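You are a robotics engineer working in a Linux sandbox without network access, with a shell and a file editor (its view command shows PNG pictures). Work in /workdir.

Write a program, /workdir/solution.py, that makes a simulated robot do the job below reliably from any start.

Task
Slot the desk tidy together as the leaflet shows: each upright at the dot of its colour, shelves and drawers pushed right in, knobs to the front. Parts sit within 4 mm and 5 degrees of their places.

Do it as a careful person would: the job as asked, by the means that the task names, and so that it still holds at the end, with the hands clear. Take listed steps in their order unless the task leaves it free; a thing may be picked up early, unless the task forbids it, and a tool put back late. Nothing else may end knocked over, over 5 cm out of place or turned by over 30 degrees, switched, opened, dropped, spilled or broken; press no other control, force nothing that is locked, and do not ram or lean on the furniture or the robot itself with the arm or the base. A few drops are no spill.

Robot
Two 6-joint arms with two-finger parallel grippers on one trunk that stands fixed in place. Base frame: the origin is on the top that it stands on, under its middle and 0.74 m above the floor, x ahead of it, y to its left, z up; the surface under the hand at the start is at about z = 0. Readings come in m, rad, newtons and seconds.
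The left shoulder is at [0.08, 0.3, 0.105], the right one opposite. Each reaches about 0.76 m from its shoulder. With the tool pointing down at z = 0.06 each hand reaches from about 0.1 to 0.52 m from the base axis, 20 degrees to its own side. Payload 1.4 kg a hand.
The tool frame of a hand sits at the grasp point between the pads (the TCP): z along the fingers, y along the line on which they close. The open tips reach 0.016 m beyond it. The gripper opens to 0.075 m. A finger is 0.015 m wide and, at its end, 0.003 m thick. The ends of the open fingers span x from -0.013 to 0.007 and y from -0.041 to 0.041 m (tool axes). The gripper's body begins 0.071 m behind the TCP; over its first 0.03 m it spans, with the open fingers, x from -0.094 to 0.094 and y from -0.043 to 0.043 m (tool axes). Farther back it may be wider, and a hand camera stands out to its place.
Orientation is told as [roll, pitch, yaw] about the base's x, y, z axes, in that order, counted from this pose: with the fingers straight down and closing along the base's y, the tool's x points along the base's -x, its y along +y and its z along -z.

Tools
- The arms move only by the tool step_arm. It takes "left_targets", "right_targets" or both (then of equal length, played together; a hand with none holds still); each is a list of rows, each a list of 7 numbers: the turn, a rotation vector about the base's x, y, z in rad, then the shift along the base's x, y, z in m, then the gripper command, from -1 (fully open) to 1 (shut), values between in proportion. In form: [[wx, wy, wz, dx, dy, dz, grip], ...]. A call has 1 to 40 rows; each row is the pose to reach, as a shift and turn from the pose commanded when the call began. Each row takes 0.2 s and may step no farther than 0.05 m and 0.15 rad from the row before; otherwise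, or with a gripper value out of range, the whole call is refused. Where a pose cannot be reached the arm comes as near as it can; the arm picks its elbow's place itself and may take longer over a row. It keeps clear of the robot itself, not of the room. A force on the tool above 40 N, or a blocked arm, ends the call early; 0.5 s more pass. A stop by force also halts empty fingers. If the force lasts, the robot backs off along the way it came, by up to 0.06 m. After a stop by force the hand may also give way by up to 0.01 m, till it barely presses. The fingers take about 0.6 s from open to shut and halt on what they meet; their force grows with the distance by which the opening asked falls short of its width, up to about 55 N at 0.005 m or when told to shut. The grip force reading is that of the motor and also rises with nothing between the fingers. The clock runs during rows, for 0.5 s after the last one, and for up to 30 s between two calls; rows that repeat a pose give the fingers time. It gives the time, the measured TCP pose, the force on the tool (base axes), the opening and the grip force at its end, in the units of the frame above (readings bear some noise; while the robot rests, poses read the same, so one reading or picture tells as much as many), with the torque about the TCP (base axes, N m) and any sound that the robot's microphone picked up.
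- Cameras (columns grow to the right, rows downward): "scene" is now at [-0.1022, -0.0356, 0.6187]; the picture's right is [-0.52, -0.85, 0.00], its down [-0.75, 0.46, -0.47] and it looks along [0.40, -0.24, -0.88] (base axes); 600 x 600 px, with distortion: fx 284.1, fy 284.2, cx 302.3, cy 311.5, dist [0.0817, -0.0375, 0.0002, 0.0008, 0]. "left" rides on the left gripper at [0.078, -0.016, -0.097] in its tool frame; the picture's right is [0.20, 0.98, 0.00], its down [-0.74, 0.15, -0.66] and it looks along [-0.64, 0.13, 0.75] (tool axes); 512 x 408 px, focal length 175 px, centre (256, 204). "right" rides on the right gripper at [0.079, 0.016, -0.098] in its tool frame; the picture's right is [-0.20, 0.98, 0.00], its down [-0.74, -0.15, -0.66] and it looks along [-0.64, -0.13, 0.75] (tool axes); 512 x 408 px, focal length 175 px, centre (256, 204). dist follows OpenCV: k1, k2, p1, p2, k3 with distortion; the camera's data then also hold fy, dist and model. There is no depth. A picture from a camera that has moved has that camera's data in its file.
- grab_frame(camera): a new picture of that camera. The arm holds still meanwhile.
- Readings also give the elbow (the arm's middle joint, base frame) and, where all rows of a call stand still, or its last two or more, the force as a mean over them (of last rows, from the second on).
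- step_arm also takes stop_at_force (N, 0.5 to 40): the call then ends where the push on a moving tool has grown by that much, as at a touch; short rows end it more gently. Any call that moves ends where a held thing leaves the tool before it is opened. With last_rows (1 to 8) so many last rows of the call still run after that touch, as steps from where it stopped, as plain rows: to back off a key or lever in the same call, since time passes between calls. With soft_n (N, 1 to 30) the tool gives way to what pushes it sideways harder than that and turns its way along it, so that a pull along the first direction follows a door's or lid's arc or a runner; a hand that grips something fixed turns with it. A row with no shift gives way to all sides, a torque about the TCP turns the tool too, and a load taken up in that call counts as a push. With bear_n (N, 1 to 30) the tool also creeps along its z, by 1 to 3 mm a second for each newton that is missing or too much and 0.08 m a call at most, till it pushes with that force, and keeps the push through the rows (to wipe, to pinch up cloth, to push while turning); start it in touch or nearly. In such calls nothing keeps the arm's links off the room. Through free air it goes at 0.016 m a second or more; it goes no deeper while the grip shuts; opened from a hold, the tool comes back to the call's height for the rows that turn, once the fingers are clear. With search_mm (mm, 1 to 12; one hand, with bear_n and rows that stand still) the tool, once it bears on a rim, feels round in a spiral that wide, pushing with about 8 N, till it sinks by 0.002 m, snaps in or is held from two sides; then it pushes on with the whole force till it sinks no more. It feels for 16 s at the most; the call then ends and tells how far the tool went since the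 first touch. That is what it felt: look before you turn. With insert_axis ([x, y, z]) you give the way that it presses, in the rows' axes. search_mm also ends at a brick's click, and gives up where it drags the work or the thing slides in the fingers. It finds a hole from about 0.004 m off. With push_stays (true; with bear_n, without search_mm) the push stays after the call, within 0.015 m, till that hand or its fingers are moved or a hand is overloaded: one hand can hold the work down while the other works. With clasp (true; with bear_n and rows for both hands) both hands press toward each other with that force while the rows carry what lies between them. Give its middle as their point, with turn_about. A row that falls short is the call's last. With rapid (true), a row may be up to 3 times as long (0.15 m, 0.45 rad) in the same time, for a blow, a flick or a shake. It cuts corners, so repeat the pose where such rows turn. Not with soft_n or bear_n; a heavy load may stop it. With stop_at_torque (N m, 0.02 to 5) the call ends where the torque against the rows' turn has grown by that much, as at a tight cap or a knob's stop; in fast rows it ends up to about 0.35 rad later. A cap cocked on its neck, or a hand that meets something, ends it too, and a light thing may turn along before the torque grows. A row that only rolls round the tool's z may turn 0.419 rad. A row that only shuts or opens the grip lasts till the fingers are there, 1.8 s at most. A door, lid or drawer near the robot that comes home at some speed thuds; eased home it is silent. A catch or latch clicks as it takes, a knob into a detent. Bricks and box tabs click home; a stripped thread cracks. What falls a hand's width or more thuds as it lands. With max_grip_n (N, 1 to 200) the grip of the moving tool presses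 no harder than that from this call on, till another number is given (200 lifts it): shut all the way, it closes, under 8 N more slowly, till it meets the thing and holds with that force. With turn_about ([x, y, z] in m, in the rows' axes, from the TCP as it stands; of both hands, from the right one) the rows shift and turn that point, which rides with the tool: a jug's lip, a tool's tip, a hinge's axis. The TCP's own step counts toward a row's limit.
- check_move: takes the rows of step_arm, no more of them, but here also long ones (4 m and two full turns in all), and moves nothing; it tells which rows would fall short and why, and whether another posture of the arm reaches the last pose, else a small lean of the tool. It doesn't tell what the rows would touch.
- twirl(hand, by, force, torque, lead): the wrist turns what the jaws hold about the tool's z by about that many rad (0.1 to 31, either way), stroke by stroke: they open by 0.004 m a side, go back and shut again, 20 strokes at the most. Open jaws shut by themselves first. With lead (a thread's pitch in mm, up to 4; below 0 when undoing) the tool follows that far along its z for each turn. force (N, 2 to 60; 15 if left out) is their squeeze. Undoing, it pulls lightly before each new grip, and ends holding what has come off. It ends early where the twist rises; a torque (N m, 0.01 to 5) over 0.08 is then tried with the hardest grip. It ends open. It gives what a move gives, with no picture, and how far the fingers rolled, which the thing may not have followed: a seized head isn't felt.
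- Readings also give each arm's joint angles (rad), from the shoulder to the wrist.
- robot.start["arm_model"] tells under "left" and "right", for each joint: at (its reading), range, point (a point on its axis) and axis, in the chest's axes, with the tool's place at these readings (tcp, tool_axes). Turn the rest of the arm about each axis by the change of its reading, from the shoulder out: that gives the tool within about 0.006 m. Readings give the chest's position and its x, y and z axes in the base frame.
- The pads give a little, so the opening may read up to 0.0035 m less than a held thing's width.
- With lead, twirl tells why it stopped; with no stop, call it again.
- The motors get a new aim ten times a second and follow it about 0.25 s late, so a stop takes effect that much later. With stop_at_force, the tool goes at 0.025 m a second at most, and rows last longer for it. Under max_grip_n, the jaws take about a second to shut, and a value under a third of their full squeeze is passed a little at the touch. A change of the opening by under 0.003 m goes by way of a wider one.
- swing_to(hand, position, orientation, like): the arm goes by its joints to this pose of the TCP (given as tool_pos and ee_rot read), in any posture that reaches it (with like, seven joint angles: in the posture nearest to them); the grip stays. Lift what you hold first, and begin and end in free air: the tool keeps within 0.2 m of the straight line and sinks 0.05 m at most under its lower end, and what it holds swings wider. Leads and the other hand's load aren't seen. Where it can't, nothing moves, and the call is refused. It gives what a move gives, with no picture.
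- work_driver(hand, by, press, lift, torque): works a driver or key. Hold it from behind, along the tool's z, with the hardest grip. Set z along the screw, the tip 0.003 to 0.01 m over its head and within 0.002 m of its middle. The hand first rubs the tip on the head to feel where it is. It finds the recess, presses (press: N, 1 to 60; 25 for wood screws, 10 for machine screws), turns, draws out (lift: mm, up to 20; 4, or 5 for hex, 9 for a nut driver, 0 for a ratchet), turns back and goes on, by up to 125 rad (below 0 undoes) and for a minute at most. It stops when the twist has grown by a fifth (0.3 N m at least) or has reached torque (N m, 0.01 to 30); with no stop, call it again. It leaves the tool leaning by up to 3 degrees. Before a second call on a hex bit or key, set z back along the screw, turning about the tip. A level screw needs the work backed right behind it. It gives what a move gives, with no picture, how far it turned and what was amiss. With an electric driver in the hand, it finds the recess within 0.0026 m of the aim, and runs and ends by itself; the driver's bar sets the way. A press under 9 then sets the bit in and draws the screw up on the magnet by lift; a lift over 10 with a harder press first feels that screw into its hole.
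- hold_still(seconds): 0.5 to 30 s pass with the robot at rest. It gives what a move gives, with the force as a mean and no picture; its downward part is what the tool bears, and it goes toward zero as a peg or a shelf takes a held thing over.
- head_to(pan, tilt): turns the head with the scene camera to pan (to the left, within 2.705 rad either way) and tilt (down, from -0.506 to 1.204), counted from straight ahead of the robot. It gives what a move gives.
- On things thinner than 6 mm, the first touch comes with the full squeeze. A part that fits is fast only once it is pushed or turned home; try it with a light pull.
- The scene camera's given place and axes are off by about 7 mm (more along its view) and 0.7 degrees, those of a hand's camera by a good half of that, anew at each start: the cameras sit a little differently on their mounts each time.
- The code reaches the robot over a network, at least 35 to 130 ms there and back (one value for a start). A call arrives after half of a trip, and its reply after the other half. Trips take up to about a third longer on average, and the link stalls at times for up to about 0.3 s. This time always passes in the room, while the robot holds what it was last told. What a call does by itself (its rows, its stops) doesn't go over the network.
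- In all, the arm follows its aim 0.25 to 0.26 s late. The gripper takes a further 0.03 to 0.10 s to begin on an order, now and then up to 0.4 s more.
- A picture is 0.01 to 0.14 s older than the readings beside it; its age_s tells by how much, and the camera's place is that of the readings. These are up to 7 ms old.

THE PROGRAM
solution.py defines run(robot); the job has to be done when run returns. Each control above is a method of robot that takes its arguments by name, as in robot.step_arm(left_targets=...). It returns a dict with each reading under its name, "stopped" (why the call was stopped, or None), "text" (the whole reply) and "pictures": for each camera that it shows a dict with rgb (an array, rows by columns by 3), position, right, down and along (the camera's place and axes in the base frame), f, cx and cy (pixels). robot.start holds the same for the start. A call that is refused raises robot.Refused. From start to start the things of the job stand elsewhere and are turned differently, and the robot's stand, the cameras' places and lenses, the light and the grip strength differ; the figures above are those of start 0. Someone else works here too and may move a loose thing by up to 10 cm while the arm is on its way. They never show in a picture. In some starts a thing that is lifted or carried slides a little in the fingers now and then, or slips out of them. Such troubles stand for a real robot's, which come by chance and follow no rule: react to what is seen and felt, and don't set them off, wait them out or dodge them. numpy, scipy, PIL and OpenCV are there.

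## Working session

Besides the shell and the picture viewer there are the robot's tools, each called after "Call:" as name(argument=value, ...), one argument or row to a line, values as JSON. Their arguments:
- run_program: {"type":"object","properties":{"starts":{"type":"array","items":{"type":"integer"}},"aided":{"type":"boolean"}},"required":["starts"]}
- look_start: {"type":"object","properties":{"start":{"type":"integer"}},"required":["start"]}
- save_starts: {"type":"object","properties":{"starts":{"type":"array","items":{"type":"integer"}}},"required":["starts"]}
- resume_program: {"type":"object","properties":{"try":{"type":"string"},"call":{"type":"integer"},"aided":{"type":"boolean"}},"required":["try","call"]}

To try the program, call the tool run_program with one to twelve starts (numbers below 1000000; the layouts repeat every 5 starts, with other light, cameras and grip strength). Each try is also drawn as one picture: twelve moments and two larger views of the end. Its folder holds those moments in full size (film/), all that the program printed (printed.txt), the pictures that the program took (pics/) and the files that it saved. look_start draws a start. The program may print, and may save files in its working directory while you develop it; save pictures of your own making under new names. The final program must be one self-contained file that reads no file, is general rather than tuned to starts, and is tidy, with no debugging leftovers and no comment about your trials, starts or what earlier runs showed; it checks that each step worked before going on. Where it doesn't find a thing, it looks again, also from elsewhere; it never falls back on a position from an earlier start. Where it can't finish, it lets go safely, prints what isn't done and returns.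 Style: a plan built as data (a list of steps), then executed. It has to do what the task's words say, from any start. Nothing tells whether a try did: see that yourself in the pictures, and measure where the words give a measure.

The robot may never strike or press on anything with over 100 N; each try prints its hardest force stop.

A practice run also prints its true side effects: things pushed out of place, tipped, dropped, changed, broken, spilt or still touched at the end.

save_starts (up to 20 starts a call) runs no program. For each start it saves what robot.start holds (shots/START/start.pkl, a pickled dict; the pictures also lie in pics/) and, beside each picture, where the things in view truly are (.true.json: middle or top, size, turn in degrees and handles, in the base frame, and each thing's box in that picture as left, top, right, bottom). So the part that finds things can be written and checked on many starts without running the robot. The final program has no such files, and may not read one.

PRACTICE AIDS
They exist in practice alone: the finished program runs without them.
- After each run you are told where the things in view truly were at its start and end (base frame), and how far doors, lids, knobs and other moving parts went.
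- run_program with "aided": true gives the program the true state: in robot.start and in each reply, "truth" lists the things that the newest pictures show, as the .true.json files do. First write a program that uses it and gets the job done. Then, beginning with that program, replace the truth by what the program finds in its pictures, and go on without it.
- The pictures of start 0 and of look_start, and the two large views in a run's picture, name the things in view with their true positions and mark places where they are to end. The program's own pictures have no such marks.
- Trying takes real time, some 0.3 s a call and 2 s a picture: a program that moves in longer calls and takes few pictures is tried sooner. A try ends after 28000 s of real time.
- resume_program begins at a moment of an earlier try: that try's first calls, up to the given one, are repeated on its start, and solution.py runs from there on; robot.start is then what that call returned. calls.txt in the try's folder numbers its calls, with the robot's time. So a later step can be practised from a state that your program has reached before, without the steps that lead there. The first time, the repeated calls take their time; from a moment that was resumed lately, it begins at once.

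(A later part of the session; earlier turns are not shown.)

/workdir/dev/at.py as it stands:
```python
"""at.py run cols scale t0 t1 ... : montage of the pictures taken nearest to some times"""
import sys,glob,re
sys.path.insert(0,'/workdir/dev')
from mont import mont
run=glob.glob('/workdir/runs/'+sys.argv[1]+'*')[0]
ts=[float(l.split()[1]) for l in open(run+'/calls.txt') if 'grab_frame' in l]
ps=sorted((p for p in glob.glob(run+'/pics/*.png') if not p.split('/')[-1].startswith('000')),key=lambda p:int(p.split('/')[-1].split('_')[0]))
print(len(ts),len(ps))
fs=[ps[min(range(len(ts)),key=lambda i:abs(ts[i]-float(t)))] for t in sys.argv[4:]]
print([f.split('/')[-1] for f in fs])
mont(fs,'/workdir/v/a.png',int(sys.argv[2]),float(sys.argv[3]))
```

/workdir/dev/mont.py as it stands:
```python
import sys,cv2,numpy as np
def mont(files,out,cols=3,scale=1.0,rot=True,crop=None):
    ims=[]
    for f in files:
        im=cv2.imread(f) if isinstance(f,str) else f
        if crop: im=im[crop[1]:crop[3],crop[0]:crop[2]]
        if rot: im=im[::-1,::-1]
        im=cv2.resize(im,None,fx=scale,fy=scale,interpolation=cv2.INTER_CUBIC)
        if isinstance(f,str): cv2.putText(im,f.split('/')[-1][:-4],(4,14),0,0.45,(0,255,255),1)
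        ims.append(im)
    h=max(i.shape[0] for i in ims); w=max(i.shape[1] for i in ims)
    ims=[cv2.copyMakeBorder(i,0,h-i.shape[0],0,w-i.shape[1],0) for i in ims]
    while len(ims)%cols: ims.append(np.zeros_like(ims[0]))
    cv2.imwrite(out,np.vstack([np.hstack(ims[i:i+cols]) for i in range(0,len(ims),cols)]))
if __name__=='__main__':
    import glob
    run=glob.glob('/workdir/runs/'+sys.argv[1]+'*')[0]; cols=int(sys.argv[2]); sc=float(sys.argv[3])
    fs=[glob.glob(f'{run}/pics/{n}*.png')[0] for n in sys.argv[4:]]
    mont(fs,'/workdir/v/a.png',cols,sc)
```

```bash
cd /workdir && cat src/m_tuck.py
```

```text
# ---------------------------------------------------------------- fitting a part

class Tuck:
    """Works the held part into its slot, tilted so that one corner goes in first and finds the walls.

    The state tells where that corner is from its place at the mouth (u across, v along, w inward; mm), how the
    part is turned about it (degrees), and how it pushes (N). u and v count toward the walls at that corner.
    """

    def __init__(self, bench, step, corner, offset):
        self.bench, self.hold, self.step, self.kind = bench, bench.hold, step, step.kind
        self.signs = np.array([*corner, 1])
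        self.turn_signs = np.array([corner[1], -corner[0], -corner[0] * corner[1]]) * DEG
        self.corner = at(*np.multiply(self.kind.half, corner))
        self.state = dict(u=-self.kind.inset[0], v=offset * corner[1] - self.kind.inset[1], w=-self.kind.run_up,
                          skew=self.kind.tilt[1], tilt=self.kind.tilt[0], yaw=0, push_u=0, push_v=0, push_w=0)

    @property
    def mouth(self):
        return self.bench.base.pose @ self.step.mouth @ self.corner

    @property
    def measured(self):
        twist = pose_twist(inverse(self.mouth) @ self.hold.part.pose @ self.kind.end @ self.corner)
        return np.r_[twist[:3] * self.signs / MM, twist[3:] / self.turn_signs]

    @property
    def depth(self):
        return self.step.depth_of(inverse(self.bench.base.pose) @ self.hold.part.pose)

    def is_astray(self, slack=0):
        """Whether the leading corner is so far aside that it cannot be in the slot."""
        u, v, w = self.measured[:3]
        return abs(u) > 4.5 + slack or (abs(v) > 6.5 + slack and w > 9)

    def tool(self, values):
        pose = twist_pose(np.r_[values[:3] * self.signs * MM, values[3:6] * self.turn_signs])
        return self.mouth @ pose @ inverse(self.hold.part.seat @ self.kind.end @ self.corner)

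    def values(self, **changes):
        return np.array(list({**self.state, **changes}.values()), float)

    def look(self, play):
        """Finds the base and the held part in a new picture; tells whether the base showed."""
        view = self.bench.sight(self.hold.arm, self.bench.base, play)
        check_grip(self.hold)
        if view:
            refit_held(self.bench, self.hold, view)
        return bool(view)

    def approach(self):
        """Brings the part near its slot, following the base if that has been moved."""
        for _ in range(3):
            expected = self.bench.base.pose
            near = self.values(v=self.state["v"] + self.kind.stand_off, w=self.state["w"] - 12)
            self.bench.reach(self.hold.arm, self.tool(near))
            if not self.look(1):
                break
            if apart(expected, self.bench.base.pose) < 0.03:
                return
        raise Trouble("the base is not under the hand")

    def hover(self):
        arm, lead = self.hold.arm, self.hold.part.seat @ self.kind.end @ self.corner
        for back in (4, 0):
            pose = arm.link.eased(self.tool(self.values(w=self.state["w"] - back)), -0.03)
            if arm.settle(pose, lead[:3, 3], (1 + back / 2) * MM) > BLOCKED:
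                raise Blocked(f"the {arm.hand} arm does not get to the slot")
            if not self.look(1):
                raise Trouble("the base does not show under the hand")
        arm.settle(self.tool(self.values()), lead[:3, 3])
        peek(self, "hover", 1)

    def anchor(self, axes):
        """Takes the corner's place along some axes to be where it is."""
        self.state.update({axis: value for axis, value in zip("uvw", self.measured) if axis in axes})

    def go(self, rows, at_corner=True, wiggle=(0, 0, 0, 0, 0, 0), **changes):
        """Goes to a changed state in some rows, pushing at the corner or at the middle of the end."""
        path = np.linspace(self.values(), self.values(**changes), rows + 1)
        path[:, :6] += np.sin(np.outer(np.linspace(0, 2 * np.pi, rows + 1), (1, 2, 1, 1, 2, 1))) * wiggle
        self.state.update(changes)
        point = self.hold.part.seat @ self.kind.end @ (self.corner if at_corner else np.eye(4))
        self.hold.arm.press([self.tool(values) for values in path], point[:3, 3],
                            (path[:, 6:] * self.signs) @ self.mouth[:3, :3].T)

    def lifting(self, push_u, push_v):
        """By how many newtons a sideways push at the corner takes it off the mouth, the joints being soft."""
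        arm, point = self.hold.arm, (self.hold.part.seat @ self.kind.end @ self.corner)[:3, 3]
        levers = (self.mouth[:3, :3] * self.signs).T @ arm.link.levers(arm.joints, point)
        giving = levers / STIFFNESS @ levers[2]
        return max(-giving[:2] @ (push_u, push_v) / giving[2], 0)

    def straddle(self):
        """Shakes a notched part down over what it has to straddle; tells whether it went."""
        self.go(2, w=-self.kind.straddle - 2)
        for _ in range(2):
            self.go(12, wiggle=(0, 2, 0, 0, 0, 0), w=self.state["w"] + 4)
            peek(self, "shake")
        self.go(4, w=-2)
        peek(self, "gate")
        return self.measured[2] > -5.5

    def catch(self):
        """Slides the leading corner over the mouth until it meets the slot's side; tells whether it sank in."""
        kind = self.kind
        if kind.backing:
            self.go(4, v=self.state["v"] - kind.backing)
        if kind.straddle and not self.straddle():
            return False
        self.go(2 + int(-self.state["w"] / 2), w=kind.touch[0])
        peek(self, "touch")
        self.go(2, push_w=kind.touch[1])
        for _ in range(2):
            if (short := kind.touch[0] - self.measured[2]) > 3:
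                self.go(3, w=self.state["w"] + short - 1.5)
                peek(self, "lower")
        self.go(8, u=0.5, v=0 if kind.weigh else self.state["v"], push_u=1.5, push_v=kind.weigh,
                push_w=kind.touch[1] + self.lifting(1.5, kind.weigh) * (kind.touch[1] > 0))
        peek(self, "slide")
        if self.is_astray(4.5 if kind.straddle else 2):
            return False
        self.anchor("uvw" if kind.weigh else "uw")
        self.go(6, tilt=1.5, w=self.state["w"] + 4, push_u=0.5, push_v=kind.weigh / 2, push_w=kind.force)
        peek(self, "untilt")
        for _ in range(2):
            if self.measured[2] < 6:
                self.anchor("w")
                self.go(8, wiggle=(0, not kind.tilt[1], 0, 0, 0.5, kind.wiggle), w=self.state["w"] + 4)
                peek(self, "sink")
        return self.measured[2] > 2.5

    def sweep(self):
        """Takes the far corner off the rim and lets the leading one slide to the slot's end."""
        self.anchor("uvw")
        self.go(3, w=max(self.state["w"] - 2.5, 3), skew=self.kind.tilt[1], push_u=0.3, push_w=0)
        peek(self, "lift")
        self.go(8, wiggle=(0, 0, 0, 0, 0, self.kind.wiggle / 2), v=max(self.state["v"], 0) + 1, push_v=1.0)
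        peek(self, "sweep")

    def work_in(self):
        """Pushes the part on as deep as it is to be held, rocking it where it sticks."""
        kind, goal, stalls = self.kind, self.hold.depth, 0
        while stalls < 3:
            before = self.depth
            self.anchor("uvw")
            w = min(self.state["w"] + max(3.5, 0.3 * self.state["w"]), goal + 2)
            skew = kind.tilt[1] * np.interp(w, (4.5, 8, 14), (1, 0.55, 0))
            rock = np.array((0, 0.5 * (skew == 0), 0, 0.3, 0.4, kind.wiggle)) * (0.7 + 0.5 * stalls)
            self.go(8, False, rock, w=w, skew=skew, tilt=0, push_u=0, push_v=0.8 * (skew > 0),
                    push_w=kind.force * (1 + 0.5 * stalls))
            peek(self, "work in")
            if self.depth > goal - 1 or self.is_astray(1.5):
                return
            stalls = stalls + 1 if self.depth < before + 1 else 0

    def enter(self):
        """Tells whether the part went in, and shows in its slot deep enough to be let go."""
        if not self.catch():
            return False
        for _ in range(2):
            if self.kind.tilt[1] and not self.kind.weigh and self.depth < 10:
                self.sweep()
            self.work_in()
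            self.look(3)
            peek(self, "check", 0)
            if self.is_astray() or self.measured[2] < 2.5:
                break
            if self.depth > self.kind.least_hold - 3.5:
                return True
        return False

    def back_out(self):
        arm, way = self.hold.arm, max(self.measured[2], 0) + self.kind.run_up + 4
        arm.relax()
        arm.glide(arm.link.eased(shift(*self.mouth[:3, 2] * -way * MM) @ arm.pose, -0.03), 0.003)
        self.bench.doubt.widen(self.bench.base, (2, 2, 0.7))


def tuck_in(bench, step):
    """Brings the held part to its slot and in, trying other corners as needed, and lets it go."""
    kind, hold = step.kind, bench.hold
    seats = np.array([step.seat(-kind.run_up - 4, corner) for corner in kind.corners])
    rooms = hand_room(hold.arm, bench.base.pose @ seats @ inverse(hold.part.seat))
    corners = [corner for corner, room in zip(kind.corners, rooms) if room > -0.02]
    tucks = [Tuck(bench, step, *choice) for choice in zip(cycle(corners or kind.corners), kind.offsets)]
    tucks[0].approach()
    while tucks:
        tuck = tucks.pop(0)
        debug("== tuck", hold.part.name, 7 - len(tucks), tuck.signs)
        try:
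            tuck.hover()
            if tuck.enter():
                break
        except Blocked:
            debug("tuck blocked", sys.exc_info()[1])
            tucks, hold.depth = [], 0
        except Trouble:
            debug("tuck trouble", sys.exc_info()[1])
            check_grip(hold)
        tuck.back_out()
    else:
        hold.arm.shun(hold.arm.link.joints(bench.base.pose @ step.seat(0) @ hold.grip.pose))
        raise Trouble(f"the {hold.part.name} does not go in")
    bench.fitted[step] = hold.part
    release(bench, bench.base, step.seat(min(tuck.depth, kind.depth)))


def depth_in_picture(bench, view, step):
    """The share that is found of those edges of a fitted part that tell its depth, and the depth that suits best."""
    kind, part, base, found = step.kind, bench.fitted[step], bench.base.pose, [(0.0, 0.0)]
    others = [thing.body for thing in bench.known() if thing is not part]
    onward = shift(*(inverse(view.pose) @ base @ step.mouth)[:3, 2] * MM)
    for start in np.arange(kind.depth, kind.least_hold - 14, -5):
        pose = base @ step.seat(start)
        twists = freedom(pose @ kind.end, (0.5, 0.5, 2), (0.8, 0.8, 0.4))
        fit = Fit(view, [(part.shape, pose)], twists, others, 4, ShadedOutline)
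        if fit.count:
            telling = fit.outline.weight * np.minimum(np.abs(fit.outline.travel(onward)) / 0.35, 1)
            depth = step.depth_of(inverse(base) @ fit.motion @ pose)
            likelihood = np.interp(abs(depth - step.depth_of(part.seat)), (3, 5, 10, 16), (0.04, 0, 0, -0.1))
            found.append((fit.match @ telling / (telling.sum() + 2) + likelihood, depth))
    keep("depth", view, [(part.shape, base @ step.home)], others)
    debug("seen", part.name, "believed", round(step.depth_of(part.seat) - kind.depth, 1), [(round(q, 2), round(d - kind.depth, 1)) for q, d in sorted(found)[:-5:-1]])
    return max(found)


def measure_depth(bench, step, first_view):
    """Looks from the front how deep a fitted part sits, from several places if need be."""
    kind, part = step.kind, bench.fitted[step]
    front = bench.viewpoints(apply(part.pose, np.multiply(kind.push_at, MM)), 0, heading(bench.base.pose) + np.pi / 2,
                             15 if kind.slides_level else 40)
    for arm, pose in islice(cycle(islice(front, 3)), first_view, first_view + 3):
        bench.reach(arm, pose)
        view = bench.sight(arm, bench.base)
        quality, depth = depth_in_picture(bench, view, step) if view else (0, 0)
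        if quality > 0.33:
            part.seat = step.seat(min(depth, kind.depth))
            return depth
    raise Trouble(f"the {part.name} does not show in the tidy")


def push_on(bench, step, goal, force):
    """Pushes a fitted part toward a depth with shaking fingertips, if they can get at it; gives the depth reached."""
    kind, part, base = step.kind, bench.fitted[step], bench.base
    start = step.depth_of(part.seat)
    arm, tool = next(fingertip_pushes(bench, step, part, start, SCANT), (None, None))
    if arm is None:
        return start
    tips = inverse(kind.end) @ tool @ at(z=16)

    def reached():
        return (apply(inverse(base.pose @ step.mouth) @ arm.pose, 16 * MM * Z) - tips[:3, 3])[2] / MM

    arm.set_fingers(0)
    bench.reach(arm, base.pose @ step.seat(start - 12) @ tool)
    bench.sight(arm, base)
    arm.settle(base.pose @ step.seat(start - 5) @ tool, tolerance=1.3 * MM)
    mouth, phase, stalls = base.pose @ step.mouth, np.linspace(0, 2 * np.pi, 9), 0
    while stalls < 2 and (depth := reached()) < goal + 0.5:
        shake = (0.6 + stalls) * np.c_[np.sin(2 * phase), np.sin(phase)]
        places = np.c_[shake, np.linspace(depth, min(depth + 9, goal), 9)]
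        arm.press([mouth @ at(*place) @ tips @ at(z=-16) for place in places], 16 * MM * Z, [mouth[:3, 2] * force] * 9)
        stalls = stalls + 1 if reached() < depth + 2 else 0
        peek_push(bench, arm, step, reached())
    part.seat = step.seat(np.clip(reached(), start, kind.depth))
    bench.doubt.widen(base, (2, 2, 0.7))
    bench.sight(arm, base, 3)
    depth = reached()
    debug("pushed", part.name, round(start - kind.depth, 1), round(depth - kind.depth, 1), arm.force)
    arm.relax()
    arm.glide(arm.link.eased(base.pose @ step.seat(depth - 20) @ tool), 0.005)
    return depth


def push_home(bench, step):
    """Makes sure that a fitted part is right in, pushing harder as needed.

    Each time that the fingertips get all the way, a picture that shows the part a little short counts for less.
    """
    kind, slack = step.kind, 1.8
    for turn_number, (beyond, force) in enumerate(((-0.5, 0.3), (1, 0.6), (2, 1), (3, 1.5), (4, 2))):
        if measure_depth(bench, step, turn_number) > kind.depth - slack:
            return
        if push_on(bench, step, kind.depth + beyond, force * kind.force) > kind.depth - 1.5:
            slack += 5
    raise Trouble(f"the {bench.fitted[step].name} does not go right in")


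def fit_part(bench, step):
    bench.glance()
    if step not in bench.fitted:
        if bench.hold is None or not bench.hold.depth:
            fetch(bench, step)
        tuck_in(bench, step)
    push_home(bench, step)
    bench.stand_back()


def check_slides(bench, step):
    """Sees that no shelf or drawer has crept out again."""
    for done in FITTINGS:
        if done.kind.slides_level:
            push_home(bench, done)


def right_board(bench, step):
    """Presses the back board's top to the uprights: it leans once the top shelf has been pushed against it."""
    kind, top_shelf = step.kind, [done for done in FITTINGS if done.kind is SHELF][-1]
    board = bench.fitted[step] = bench.things["back board"]
    for turn_number in range(3):
        board.seat = step.seat(kind.depth - 4)
        push_on(bench, step, kind.depth + turn_number, kind.force / 2)
        board.seat = step.home
        if measure_depth(bench, top_shelf, turn_number) < SHELF.depth + 2.7:
            return bench.stand_back()
    raise Trouble("the back board stays leaning")
```

```bash
cd /workdir && awk '$2>1300' runs/032_start146/calls.txt | cut -c1-140 | head -130
```

```text
663 1304.7 s step_arm
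664 1304.8 s grab_frame
665 1306.3 s step_arm
666 1306.4 s grab_frame
667 1307.6 s step_arm
668 1308.6 s step_arm
669 1309.6 s step_arm
670 1310.7 s step_arm
671 1310.8 s grab_frame
672 1312.0 s step_arm
673 1313.0 s step_arm
674 1314.0 s step_arm
675 1315.0 s step_arm
676 1316.9 s step_arm
677 1318.1 s step_arm
678 1320.5 s step_arm
679 1322.5 s step_arm
680 1325.0 s step_arm
681 1327.4 s step_arm
682 1330.0 s step_arm
683 1332.4 s step_arm
684 1334.8 s step_arm
685 1335.0 s grab_frame
686 1337.8 s step_arm
687 1339.2 s step_arm
688 1341.3 s step_arm
689 1344.2 s step_arm
690 1344.3 s grab_frame
691 1348.6 s step_arm
692 1355.3 s step_arm
693 1355.4 s grab_frame
694 1358.2 s step_arm
695 1359.3 s step_arm
696 1361.7 s step_arm
697 1364.1 s step_arm
698 1366.8 s step_arm
699 1369.2 s step_arm
700 1371.6 s step_arm
701 1374.0 s step_arm
702 1376.5 s step_arm
703 1376.6 s grab_frame
704 1377.8 s step_arm
705 1379.6 s step_arm
706 1387.6 s step_arm
707 1387.7 s grab_frame
708 1397.0 s step_arm
709 1398.6 s step_arm
710 1398.8 s grab_frame
711 1400.9 s step_arm
712 1408.8 s step_arm
713 1408.9 s grab_frame
714 1410.7 s step_arm
715 1410.8 s grab_frame
716 1412.0 s step_arm
717 1414.2 s step_arm
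718 1415.6 s step_arm
719 1417.3 s step_arm
720 1418.5 s step_arm
721 1418.7 s grab_frame
722 1427.8 s step_arm
723 1428.8 s step_arm
724 1428.9 s grab_frame
725 1433.0 s step_arm
726 1433.1 s grab_frame
727 1436.6 s step_arm
728 1438.1 s step_arm
729 1439.1 s step_arm
730 1440.1 s step_arm
731 1440.2 s grab_frame
732 1443.4 s step_arm
733 1444.6 s step_arm
734 1445.7 s step_arm
735 1447.3 s step_arm
736 1456.6 s step_arm
737 1458.2 s step_arm
738 1458.3 s grab_frame
739 1459.7 s step_arm
740 1461.9 s step_arm
741 1463.0 s step_arm
742 1464.4 s step_arm
743 1466.2 s step_arm
744 1466.3 s grab_frame
745 1474.9 s step_arm
746 1475.0 s grab_frame
747 1478.8 s step_arm
748 1486.6 s step_arm
749 1486.8 s grab_frame
750 1488.5 s step_arm
751 1488.6 s grab_frame
752 1489.8 s step_arm
753 1492.4 s step_arm
754 1493.9 s step_arm
755 1495.5 s step_arm
756 1496.7 s step_arm
757 1496.8 s grab_frame
758 1505.7 s step_arm
759 1507.5 s step_arm
760 1507.7 s grab_frame
761 1511.6 s step_arm
762 1512.8 s step_arm
763 1513.9 s step_arm
764 1515.5 s step_arm
765 1524.6 s step_arm
766 1526.8 s step_arm
767 1527.0 s grab_frame
768 1528.7 s step_arm
769 1531.1 s step_arm
770 1532.1 s step_arm
771 1533.5 s step_arm
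772 1535.1 s step_arm
773 1535.2 s grab_frame
774 1543.4 s step_arm
775 1543.6 s grab_frame
776 1546.8 s grab_frame
777 1547.7 s grab_frame
778 1554.6 s step_arm
779 1554.7 s grab_frame
780 1557.5 s step_arm
781 1557.6 s grab_frame
782 1560.9 s step_arm
783 1561.0 s grab_frame
784 1571.7 s step_arm
785 1571.8 s grab_frame
```

```bash
cd /workdir && cat src/h_bench.py
```

```text
# ---------------------------------------------------------------- what is known of the table

PARKED = np.array([-0.3, -0.87, 1.9, -0.5, 1.57, 0.0])
PARKED_ARM = Hull(grid((-0.2, 0.14), (0.22, 0.38), (0, 0.7)))
SHELVES = ("shelf 1", "shelf 2", "shelf 3")
DRAWERS = ("pink drawer", "mint drawer", "purple drawer")
STANDING = ("base", "long holder", "short holder", "shelf rest", *DRAWERS)
SEATED = ((1, 1, 0.3), 0.7), ((4, 4, 1), (2, 2, 3))
UNSEATED = (2, 1.5), (5, 3), (9, 4)


def grip_pose(point, facing, lean):
    """A tool pose at a point (mm): camera facing that way round z, fingers leaning the same way (degrees)."""
    return at(*point) @ spin(z=facing * DEG) @ spin(y=-lean * DEG) @ frame(TOOL_DOWN)


def hand_room(arm, poses):
    """For many tool poses: the joints' leeway, or less far out, near the robot's body and in shunned postures."""
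    joints = arm.link.joints(poses)
    told, places = arm.told.unfold(np.nan_to_num(joints))
    parts = told @ arm.mount, poses @ arm.mount, told, told @ at(-15, -28, -75), told @ at(-15, 28, -75)
    ends = [pose[..., :3, 3] for pose in parts]
    points = np.stack([places[..., 2, :], places[..., 3, :], *ends], axis=-2)
    x, y, z = np.moveaxis(points, -1, 0)
    trunk = np.hypot(x + 0.22 * np.maximum(z - 0.04, 0), y) - np.interp(z, (0.1, 0.13), (0.062, 0.04))
    gaps = np.min([trunk, COLUMN.distance(points - arm.told.foot),
                   PARKED_ARM.distance(points * (1, -arm.link.side, 1))], axis=0)
    gaps -= (LINK_RADIUS, LINK_RADIUS, CAMERA_RADIUS, CAMERA_RADIUS, 0.03, 0.03, 0.03)
    shunned = np.any(norm((joints[..., None, :] - arm.shunned) * JOINT_LEVER) < 0.025, axis=-1)
    slack = FULL_STRETCH - norm(places[..., 2, :] - places[..., 0, :])
    return np.min([leeway(joints), 5 * slack, 4 * gaps.min(-1), np.where(shunned, -0.035, 1)], axis=0)


def unpacked_kit():
    """All things by name, the parts sitting in their holders."""
    shapes = {"base": base_shape(), "back board": board_shape(), "panda rail": rail_shape(),
              "lemon panel": panel_shape(), "shelf rest": rest_shape(),
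              "long holder": Shape([block(-125, 125, -55, 55, 0, 20, "pine")]),
              "short holder": Shape([block(-80, 80, -50, 50, 0, 20, "pine")])}
    for colour, grooves in zip(SLOT_X, ((0, 1), (1, "panel"), ("panel", 2), (2, 0))):
        shapes[colour + " upright"] = upright_shape(colour, *grooves)
    shapes.update({name: shelf_shape() for name in SHELVES})
    shapes.update({name: drawer_shape(name.split()[0]) for name in DRAWERS})
    things = {name: Thing(name, shape) for name, shape in shapes.items()}
    for name, seat in (("lemon panel", at(0, -36, 5)), ("panda rail", at(0, 0, 5)), ("back board", at(0, 36, 0))):
        things[name].put(things["long holder"], seat)
    for colour, x in zip(SLOT_X, (-57, -19, 19, 57)):
        things[colour + " upright"].put(things["short holder"], at(x))
    for name, x in zip(SHELVES, (-88, 0, 88)):
        things[name].put(things["shelf rest"], at(x, 0, 14))
    return things


class Doubt:
    """The joint uncertainty (mm, degrees) of the arms' offsets, the scene camera's seat and the things' places."""

    def __init__(self, spreads):
        ends = np.cumsum([len(values) for values in spreads.values()])
        self.span = {owner: np.arange(end - len(spreads[owner]), end) for owner, end in zip(spreads, ends)}
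        self.matrix = np.diag(np.concatenate(list(spreads.values())) ** 2.0)

    def widen(self, owner, spreads):
        self.matrix[self.span[owner], self.span[owner]] += np.square(spreads)

    def rows(self, eye, thing):
        """How each error would move a thing in the picture of a camera, as twists."""
        rows = np.zeros((6, len(self.matrix)))
        rows[:, self.span[eye]], rows[:, self.span[thing]] = -eye.twists, thing.twists
        return rows

    def spreads(self, owner):
        """Independent corrections (columns), each one spread large."""
        return np.linalg.cholesky(self.matrix[np.ix_(self.span[owner], self.span[owner])])

    def tilt(self, eye):
        """By how many degrees a camera may be turned from its pose."""
        return np.linalg.norm(eye.twists[3:] @ self.spreads(eye)) / np.sqrt(3) / DEG

    def explains(self, eye, thing, twist, noise):
        rows = self.rows(eye, thing)
        return twist @ np.linalg.solve(rows @ self.matrix @ rows.T + noise, twist) < 20

    def learn(self, eye, thing, twist, noise):
        """Shares out a seen misplacement among its likely causes; a surprising one means that the thing moved."""
        rows = self.rows(eye, thing)
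        for spread in (0, 3, 10, 60):
            self.widen(thing, (spread, spread, spread / 2))
            if self.explains(eye, thing, twist, noise):
                break
        else:
            rows[:, self.span[eye]] = 0
        expected = rows @ self.matrix @ rows.T + noise
        debug("  learn", thing.name, spread, round(twist @ np.linalg.solve(expected, twist), 1))
        gain = np.linalg.solve(expected, rows @ self.matrix).T
        self.matrix = self.matrix - gain @ expected @ gain.T
        for owner, span in self.span.items():
            owner.correct(gain[span] @ twist)


class Bench:
    """The arms, the things, and the looking and travelling that every step needs.

    hold is the hold on the part that is being carried, if any; fitted tells which part each step has put in.
    """

    def __init__(self, robot):
        self.robot = robot
        self.arms = [Arm(robot, hand) for hand in HANDS]
        self.things = unpacked_kit()
        self.base, self.hold, self.fitted = self.things["base"], None, {}
        self.head, self.zones = Head(robot, self.arms), [leaflet_zone(-1, 1)]
        self.doubt = Doubt({self.head: (6, 6, 9, 0.7, 0.7, 0.7),
                            **{arm: (0.7, 0.7, 1, 3, 2.3, 3.3, 2, 2, 2) for arm in self.arms},
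                            **{thing: (0, 0, 0) for thing in self.things.values()}})

    def known(self):
        return [thing for thing in self.things.values() if thing.root.seat is not None]

    def standing(self):
        return [thing for thing in self.known() if thing.carrier is None]

    def carried(self, carrier):
        return [thing for thing in self.things.values() if thing.carrier is carrier]

    def loose(self, names):
        """Those of some parts that are not in the tidy yet."""
        return [self.things[name] for name in names if self.things[name].carrier is not self.base]

    def group(self, root, pose):
        """The bodies of a thing and of what sits in it, if it stood at a pose."""
        return [(root.shape, pose)] + [(thing.shape, pose @ thing.seat) for thing in self.carried(root)]

    def strangers(self, root):
        return [thing.body for thing in self.known() if thing.root is not root]

    def other(self, arm):
        return self.arms[1 - self.arms.index(arm)]

    def obstacles(self, but=()):
        unseen = [UNSEEN] * (len(self.known()) < len(self.things))
        fixtures = [(hull, np.eye(4)) for hull in (*TRUNK, WALL, *self.zones, *unseen)]
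        busy = [hull for arm in self.arms if self.carried(arm) and arm not in but for hull in arm.hulls()]
        return fixtures + busy + [thing.obstacle for thing in self.known() if thing not in but]

    # ------------------------------------------------------------ travelling

    def travel(self, arm, joints):
        load = self.carried(arm)
        sweep = Sweep(arm, self.obstacles(load + self.arms) + self.other(arm).hulls(), max(arm.opening, arm.width),
                      [(thing.shape, thing.seat) for thing in load])
        for margin, rounds in ((0.025, 24), (0.016, 50), (0.009, 120)):
            corners = Route(sweep, arm.joints, joints, margin).corners(rounds)
            if corners is not None:
                break
        else:
            raise Trouble(f"there is no free way for the {arm.hand} arm")
        debug("travel", arm.hand, margin, len(corners), round(norm(np.diff(corners, axis=0) * JOINT_LEVER).sum(), 2), joints)
        path = []
        for first, last in zip(corners, corners[1:]):
            count = 4 + int(norm((last - first) * JOINT_LEVER) / 0.026)
            path += list(first + np.sin(np.linspace(0, np.pi / 2, count + 1)[1:, None]) ** 2 * (last - first))
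        arm.move(path)

    def park(self, arm):
        if np.abs(arm.joints - PARKED).max() > 0.15:
            self.travel(arm, PARKED)

    def stand_back(self):
        for arm in self.arms:
            self.park(arm)

    def reach(self, arm, pose):
        """Takes a hand to a pose, or one leaned a little from it, with the other arm out of the way if idle."""
        if not self.carried(self.other(arm)):
            self.park(self.other(arm))
        self.travel(arm, arm.solve(arm.link.eased(pose)))

    # ------------------------------------------------------------ looking

    def stand(self, thing, pose, spread):
        """Takes a thing to stand at a pose, give or take some millimetres."""
        thing.put(None, pose)
        self.doubt.widen(thing, (spread, spread, spread / 2))

    def locate(self, view, root, area, tilt):
        """The likeliest pose of a thing in an area of the table, and the share of its outline that is found there."""
        others, found = self.strangers(root), [(0.0, 0.0, np.eye(4))]
        hidden = view.blind | view.covered([apply(pose, shape.hull.corners) for shape, pose in others], 0)
        turned = spin(z=-np.pi / 2 if root.place is None else heading(root.place))
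        for colour, place in likely_places(view, self.group(root, turned), hidden, area, 4):
            place = place @ turned
            pixels_per_mm = view.pixels_per_mm(apply(place, root.shape.middle))
            twists = freedom(place, (4 + tilt, 4 + tilt, 4 * tilt), (tilt, tilt, 5))
            fit = Fit(view, self.group(root, place), twists, others, round(4 + (8 + 3 * tilt) * pixels_per_mm))
            if colour > 0.12 and fit.count > 30:
                found.append((fit.quality + colour, fit.quality, fit.motion @ place))
            debug("   candidate", round(colour, 2), round(fit.quality, 2), fit.count, tw(place), tw(fit.motion @ place))
        _, quality, pose = max(found, key=itemgetter(0))
        debug("locate", root.name, round(quality, 2), tw(pose))
        return pose, quality

    def find(self, eye, view, root, area=None, play=1):
        """Finds a standing thing in a camera's picture and learns from that; gives the share of its outline seen.

        It is sought where it stood, then in an area of the table (two corners) or else round its old place.
        play is how much the camera may be bent away from its pose, counted from that of a hand in free air.
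        """
        noise = eye.give @ eye.give.T * play ** 2

        def aligned():
            view.pose = eye.camera
            rows, loose = self.doubt.rows(eye, root), freedom(root.place, (3, 3, 0), (0, 0, 1.2))
            spread = rows @ self.doubt.matrix @ rows.T + noise + loose @ loose.T
            fit = Fit(view, self.group(root, root.place), np.linalg.cholesky(spread), self.strangers(root),
                      6 if eye is self.head else 16)
            debug("find", getattr(eye, "hand", "head"), root.name, round(fit.quality, 2), fit.count, tw(inverse(root.place) @ fit.motion @ root.place))
            keep("find", view, self.group(root, root.place), self.strangers(root), fit)
            return fit

        fit = None if root.place is None else aligned()
        if fit is None or fit.quality < 0.6:
            area = root.place[:2, 3] + [[-0.13], [0.13]] if area is None else area
            pose, quality = self.locate(view, root, area, max(self.doubt.tilt(eye), 0.7))
            if quality > max(LIKELY, fit.quality + 0.08 if fit else 0):
                debug("PLACED", root.name, tw(pose), tw(root.place) if fit else "")
                if fit is None or not self.doubt.explains(eye, root, unscrew(pose @ inverse(root.place)), 25 * noise):
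                    self.stand(root, pose, 60)
                self.doubt.learn(eye, root, unscrew(pose @ inverse(root.place)), 25 * noise)
                fit = aligned()
        if fit is None or not fit.is_likely:
            return 0.0
        seen = inverse(view.pose) @ fit.motion @ root.place
        self.doubt.widen(root, (0.3, 0.3, 0.1))
        self.doubt.widen(eye, 0.01 if eye is self.head else 0.08)
        self.doubt.learn(eye, root, unscrew(fit.motion), (fit.doubt + noise) * (SURE / fit.quality) ** 4)
        view.pose = eye.camera
        root.seat = root.place if eye is self.head else view.pose @ seen
        debug("  offsets", eye.link.offsets / DEG if eye is not self.head else tw(eye.fix), "place", tw(root.place)[[0, 1, 5]], "seen", tw(inverse(root.place) @ root.seat))
        if root.name in DRAWERS:
            self.mind_knob(view, root, view.pose @ seen)
        return fit.quality

    def mind_knob(self, view, drawer, pose):
        """Takes a drawer that was seen at a pose to stand the other way round if its knob shows at the other end."""
        half_turn, others = spin(z=np.pi), self.strangers(drawer)
        here, there = (mark_votes(view, (drawer.shape, way), others) for way in (pose, pose @ half_turn))
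        if there > here + 0.25:
            debug("KNOB", drawer.name, here, there)
            drawer.seat, drawer.place = drawer.seat @ half_turn, drawer.place @ half_turn

    def glance(self, area=None):
        """Looks over the whole table for things that are no longer where they were."""
        view = self.head.look()
        for root in self.standing():
            self.find(self.head, view, root, area)
        self.zones = leaflet_zones(view)
        debug("zones", [zone.bounds[:, 1].round(2) for zone in self.zones])

    def sight(self, arm, root, play=1):
        """Finds a thing that sits in no other in a new picture of a hand's camera; gives that picture or None."""
        view = arm.look()
        if root.carrier is not None:
            view.blind |= self.other(arm).covers(view, 1)
            return view if self.refit(view, root, UNSEATED, 0.5) else None
        if self.doubt.tilt(arm) > 1.2:
            spreads, groups = self.doubt.spreads(arm), [self.group(thing, thing.place) for thing in self.standing()]
            arm.correct(spreads @ likely_bearing(view, groups, arm.twists @ spreads))
            debug("bearing", arm.hand, arm.link.offsets / DEG)
        return view if self.find(arm, view, root, play=play) else None

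    def refit(self, view, part, spreads, least_quality):
        """Corrects a part's seat by a picture, trying wider (mm, degrees) spreads as needed; tells if it was found."""
        others, fits = [thing.body for thing in self.known() if thing is not part], []
        pixels_per_mm = view.pixels_per_mm(part.middle)
        for shifts, turns in spreads:
            reach = round(3 + 2 * pixels_per_mm * (np.max(shifts) + np.max(turns)))
            fits.append(Fit(view, [part.body], freedom(part.pose, shifts, turns), others, reach))
            debug("  refit", part.name, round(fits[-1].quality, 2), fits[-1].count, tw(inverse(part.pose) @ fits[-1].motion @ part.pose))
            keep("refit", view, [part.body], others, fits[-1])
            if fits[-1].quality > SURE:
                break
        fit = fits[int(np.argmax([fit.quality - 0.04 * rank for rank, fit in enumerate(fits)]))]
        if fit.quality > least_quality:
            part.seat = part.seat @ inverse(part.pose) @ fit.motion @ part.pose
        return fit.quality > least_quality

    def viewpoints(self, point, size=0.0, facing=None, best_lean=15):
        """Hands and free poses, the best first, from which a thing of some size at a point can be seen."""
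        options = []
        for arm, swing, lean, far in product(self.arms, range(-80, 81, 20), range(-15, 61, 15), (0.07, 0.11, 0.17)):
            outward = (point - arm.link.foot)[:2]
            ahead = np.arctan2(outward[1], outward[0]) if facing is None else facing
            pose = grip_pose(point / MM, ahead / DEG + swing, lean) @ shift(-0.2 * size, 0, -far)
            room = hand_room(arm, pose)
            if room > 0.05 and not self.carried(arm):
                cost = 0.003 * abs(lean - best_lean) + 0.002 * abs(swing) + 0.6 * abs(far - 0.1) + 0.3 * norm(outward)
                options.append((min(room, 0.15) - cost, arm, pose))
        given = []
        for arm, pose in best_first(options):
            if (all(apart(pose, earlier) > 0.08 for earlier in given)
                    and Sweep(arm, self.obstacles(), arm.width).gaps(arm.solve([pose])).min() > 0.025):
                given.append(pose)
                yield arm, pose

    def inspect(self, root, accept=lambda view: True):
        """Looks at a standing thing from close by, from several sides if need be."""
        height = max(apply(pose, shape.hull.corners)[:, 2].max() for shape, pose in self.group(root, np.eye(4)))
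        for _ in range(2):
            for arm, pose in islice(self.viewpoints(apply(root.pose, 0.7 * height * Z), height), 3):
                self.reach(arm, pose)
                view = self.sight(arm, root)
                if view and accept(view):
                    return
            self.stand_back()
            self.glance(TABLE)
        raise Trouble(f"the {root.name} cannot be made out")
```

```bash
cd /workdir && python3 dev/at.py 032_start146 4 0.7 1387.7 1398.8 1408.9 1410.8 1418.7 1428.9 1433.1 1440.2 1458.3 1466.3 1475 1496.8
```

```text
170 170
['758_right.png', '761_scene.png', '764_right.png', '766_right.png', '772_right.png', '775_right.png', '777_right.png', '782_right.png', '789_right.png', '795_right.png', '798_scene.png', '809_right.png']
```

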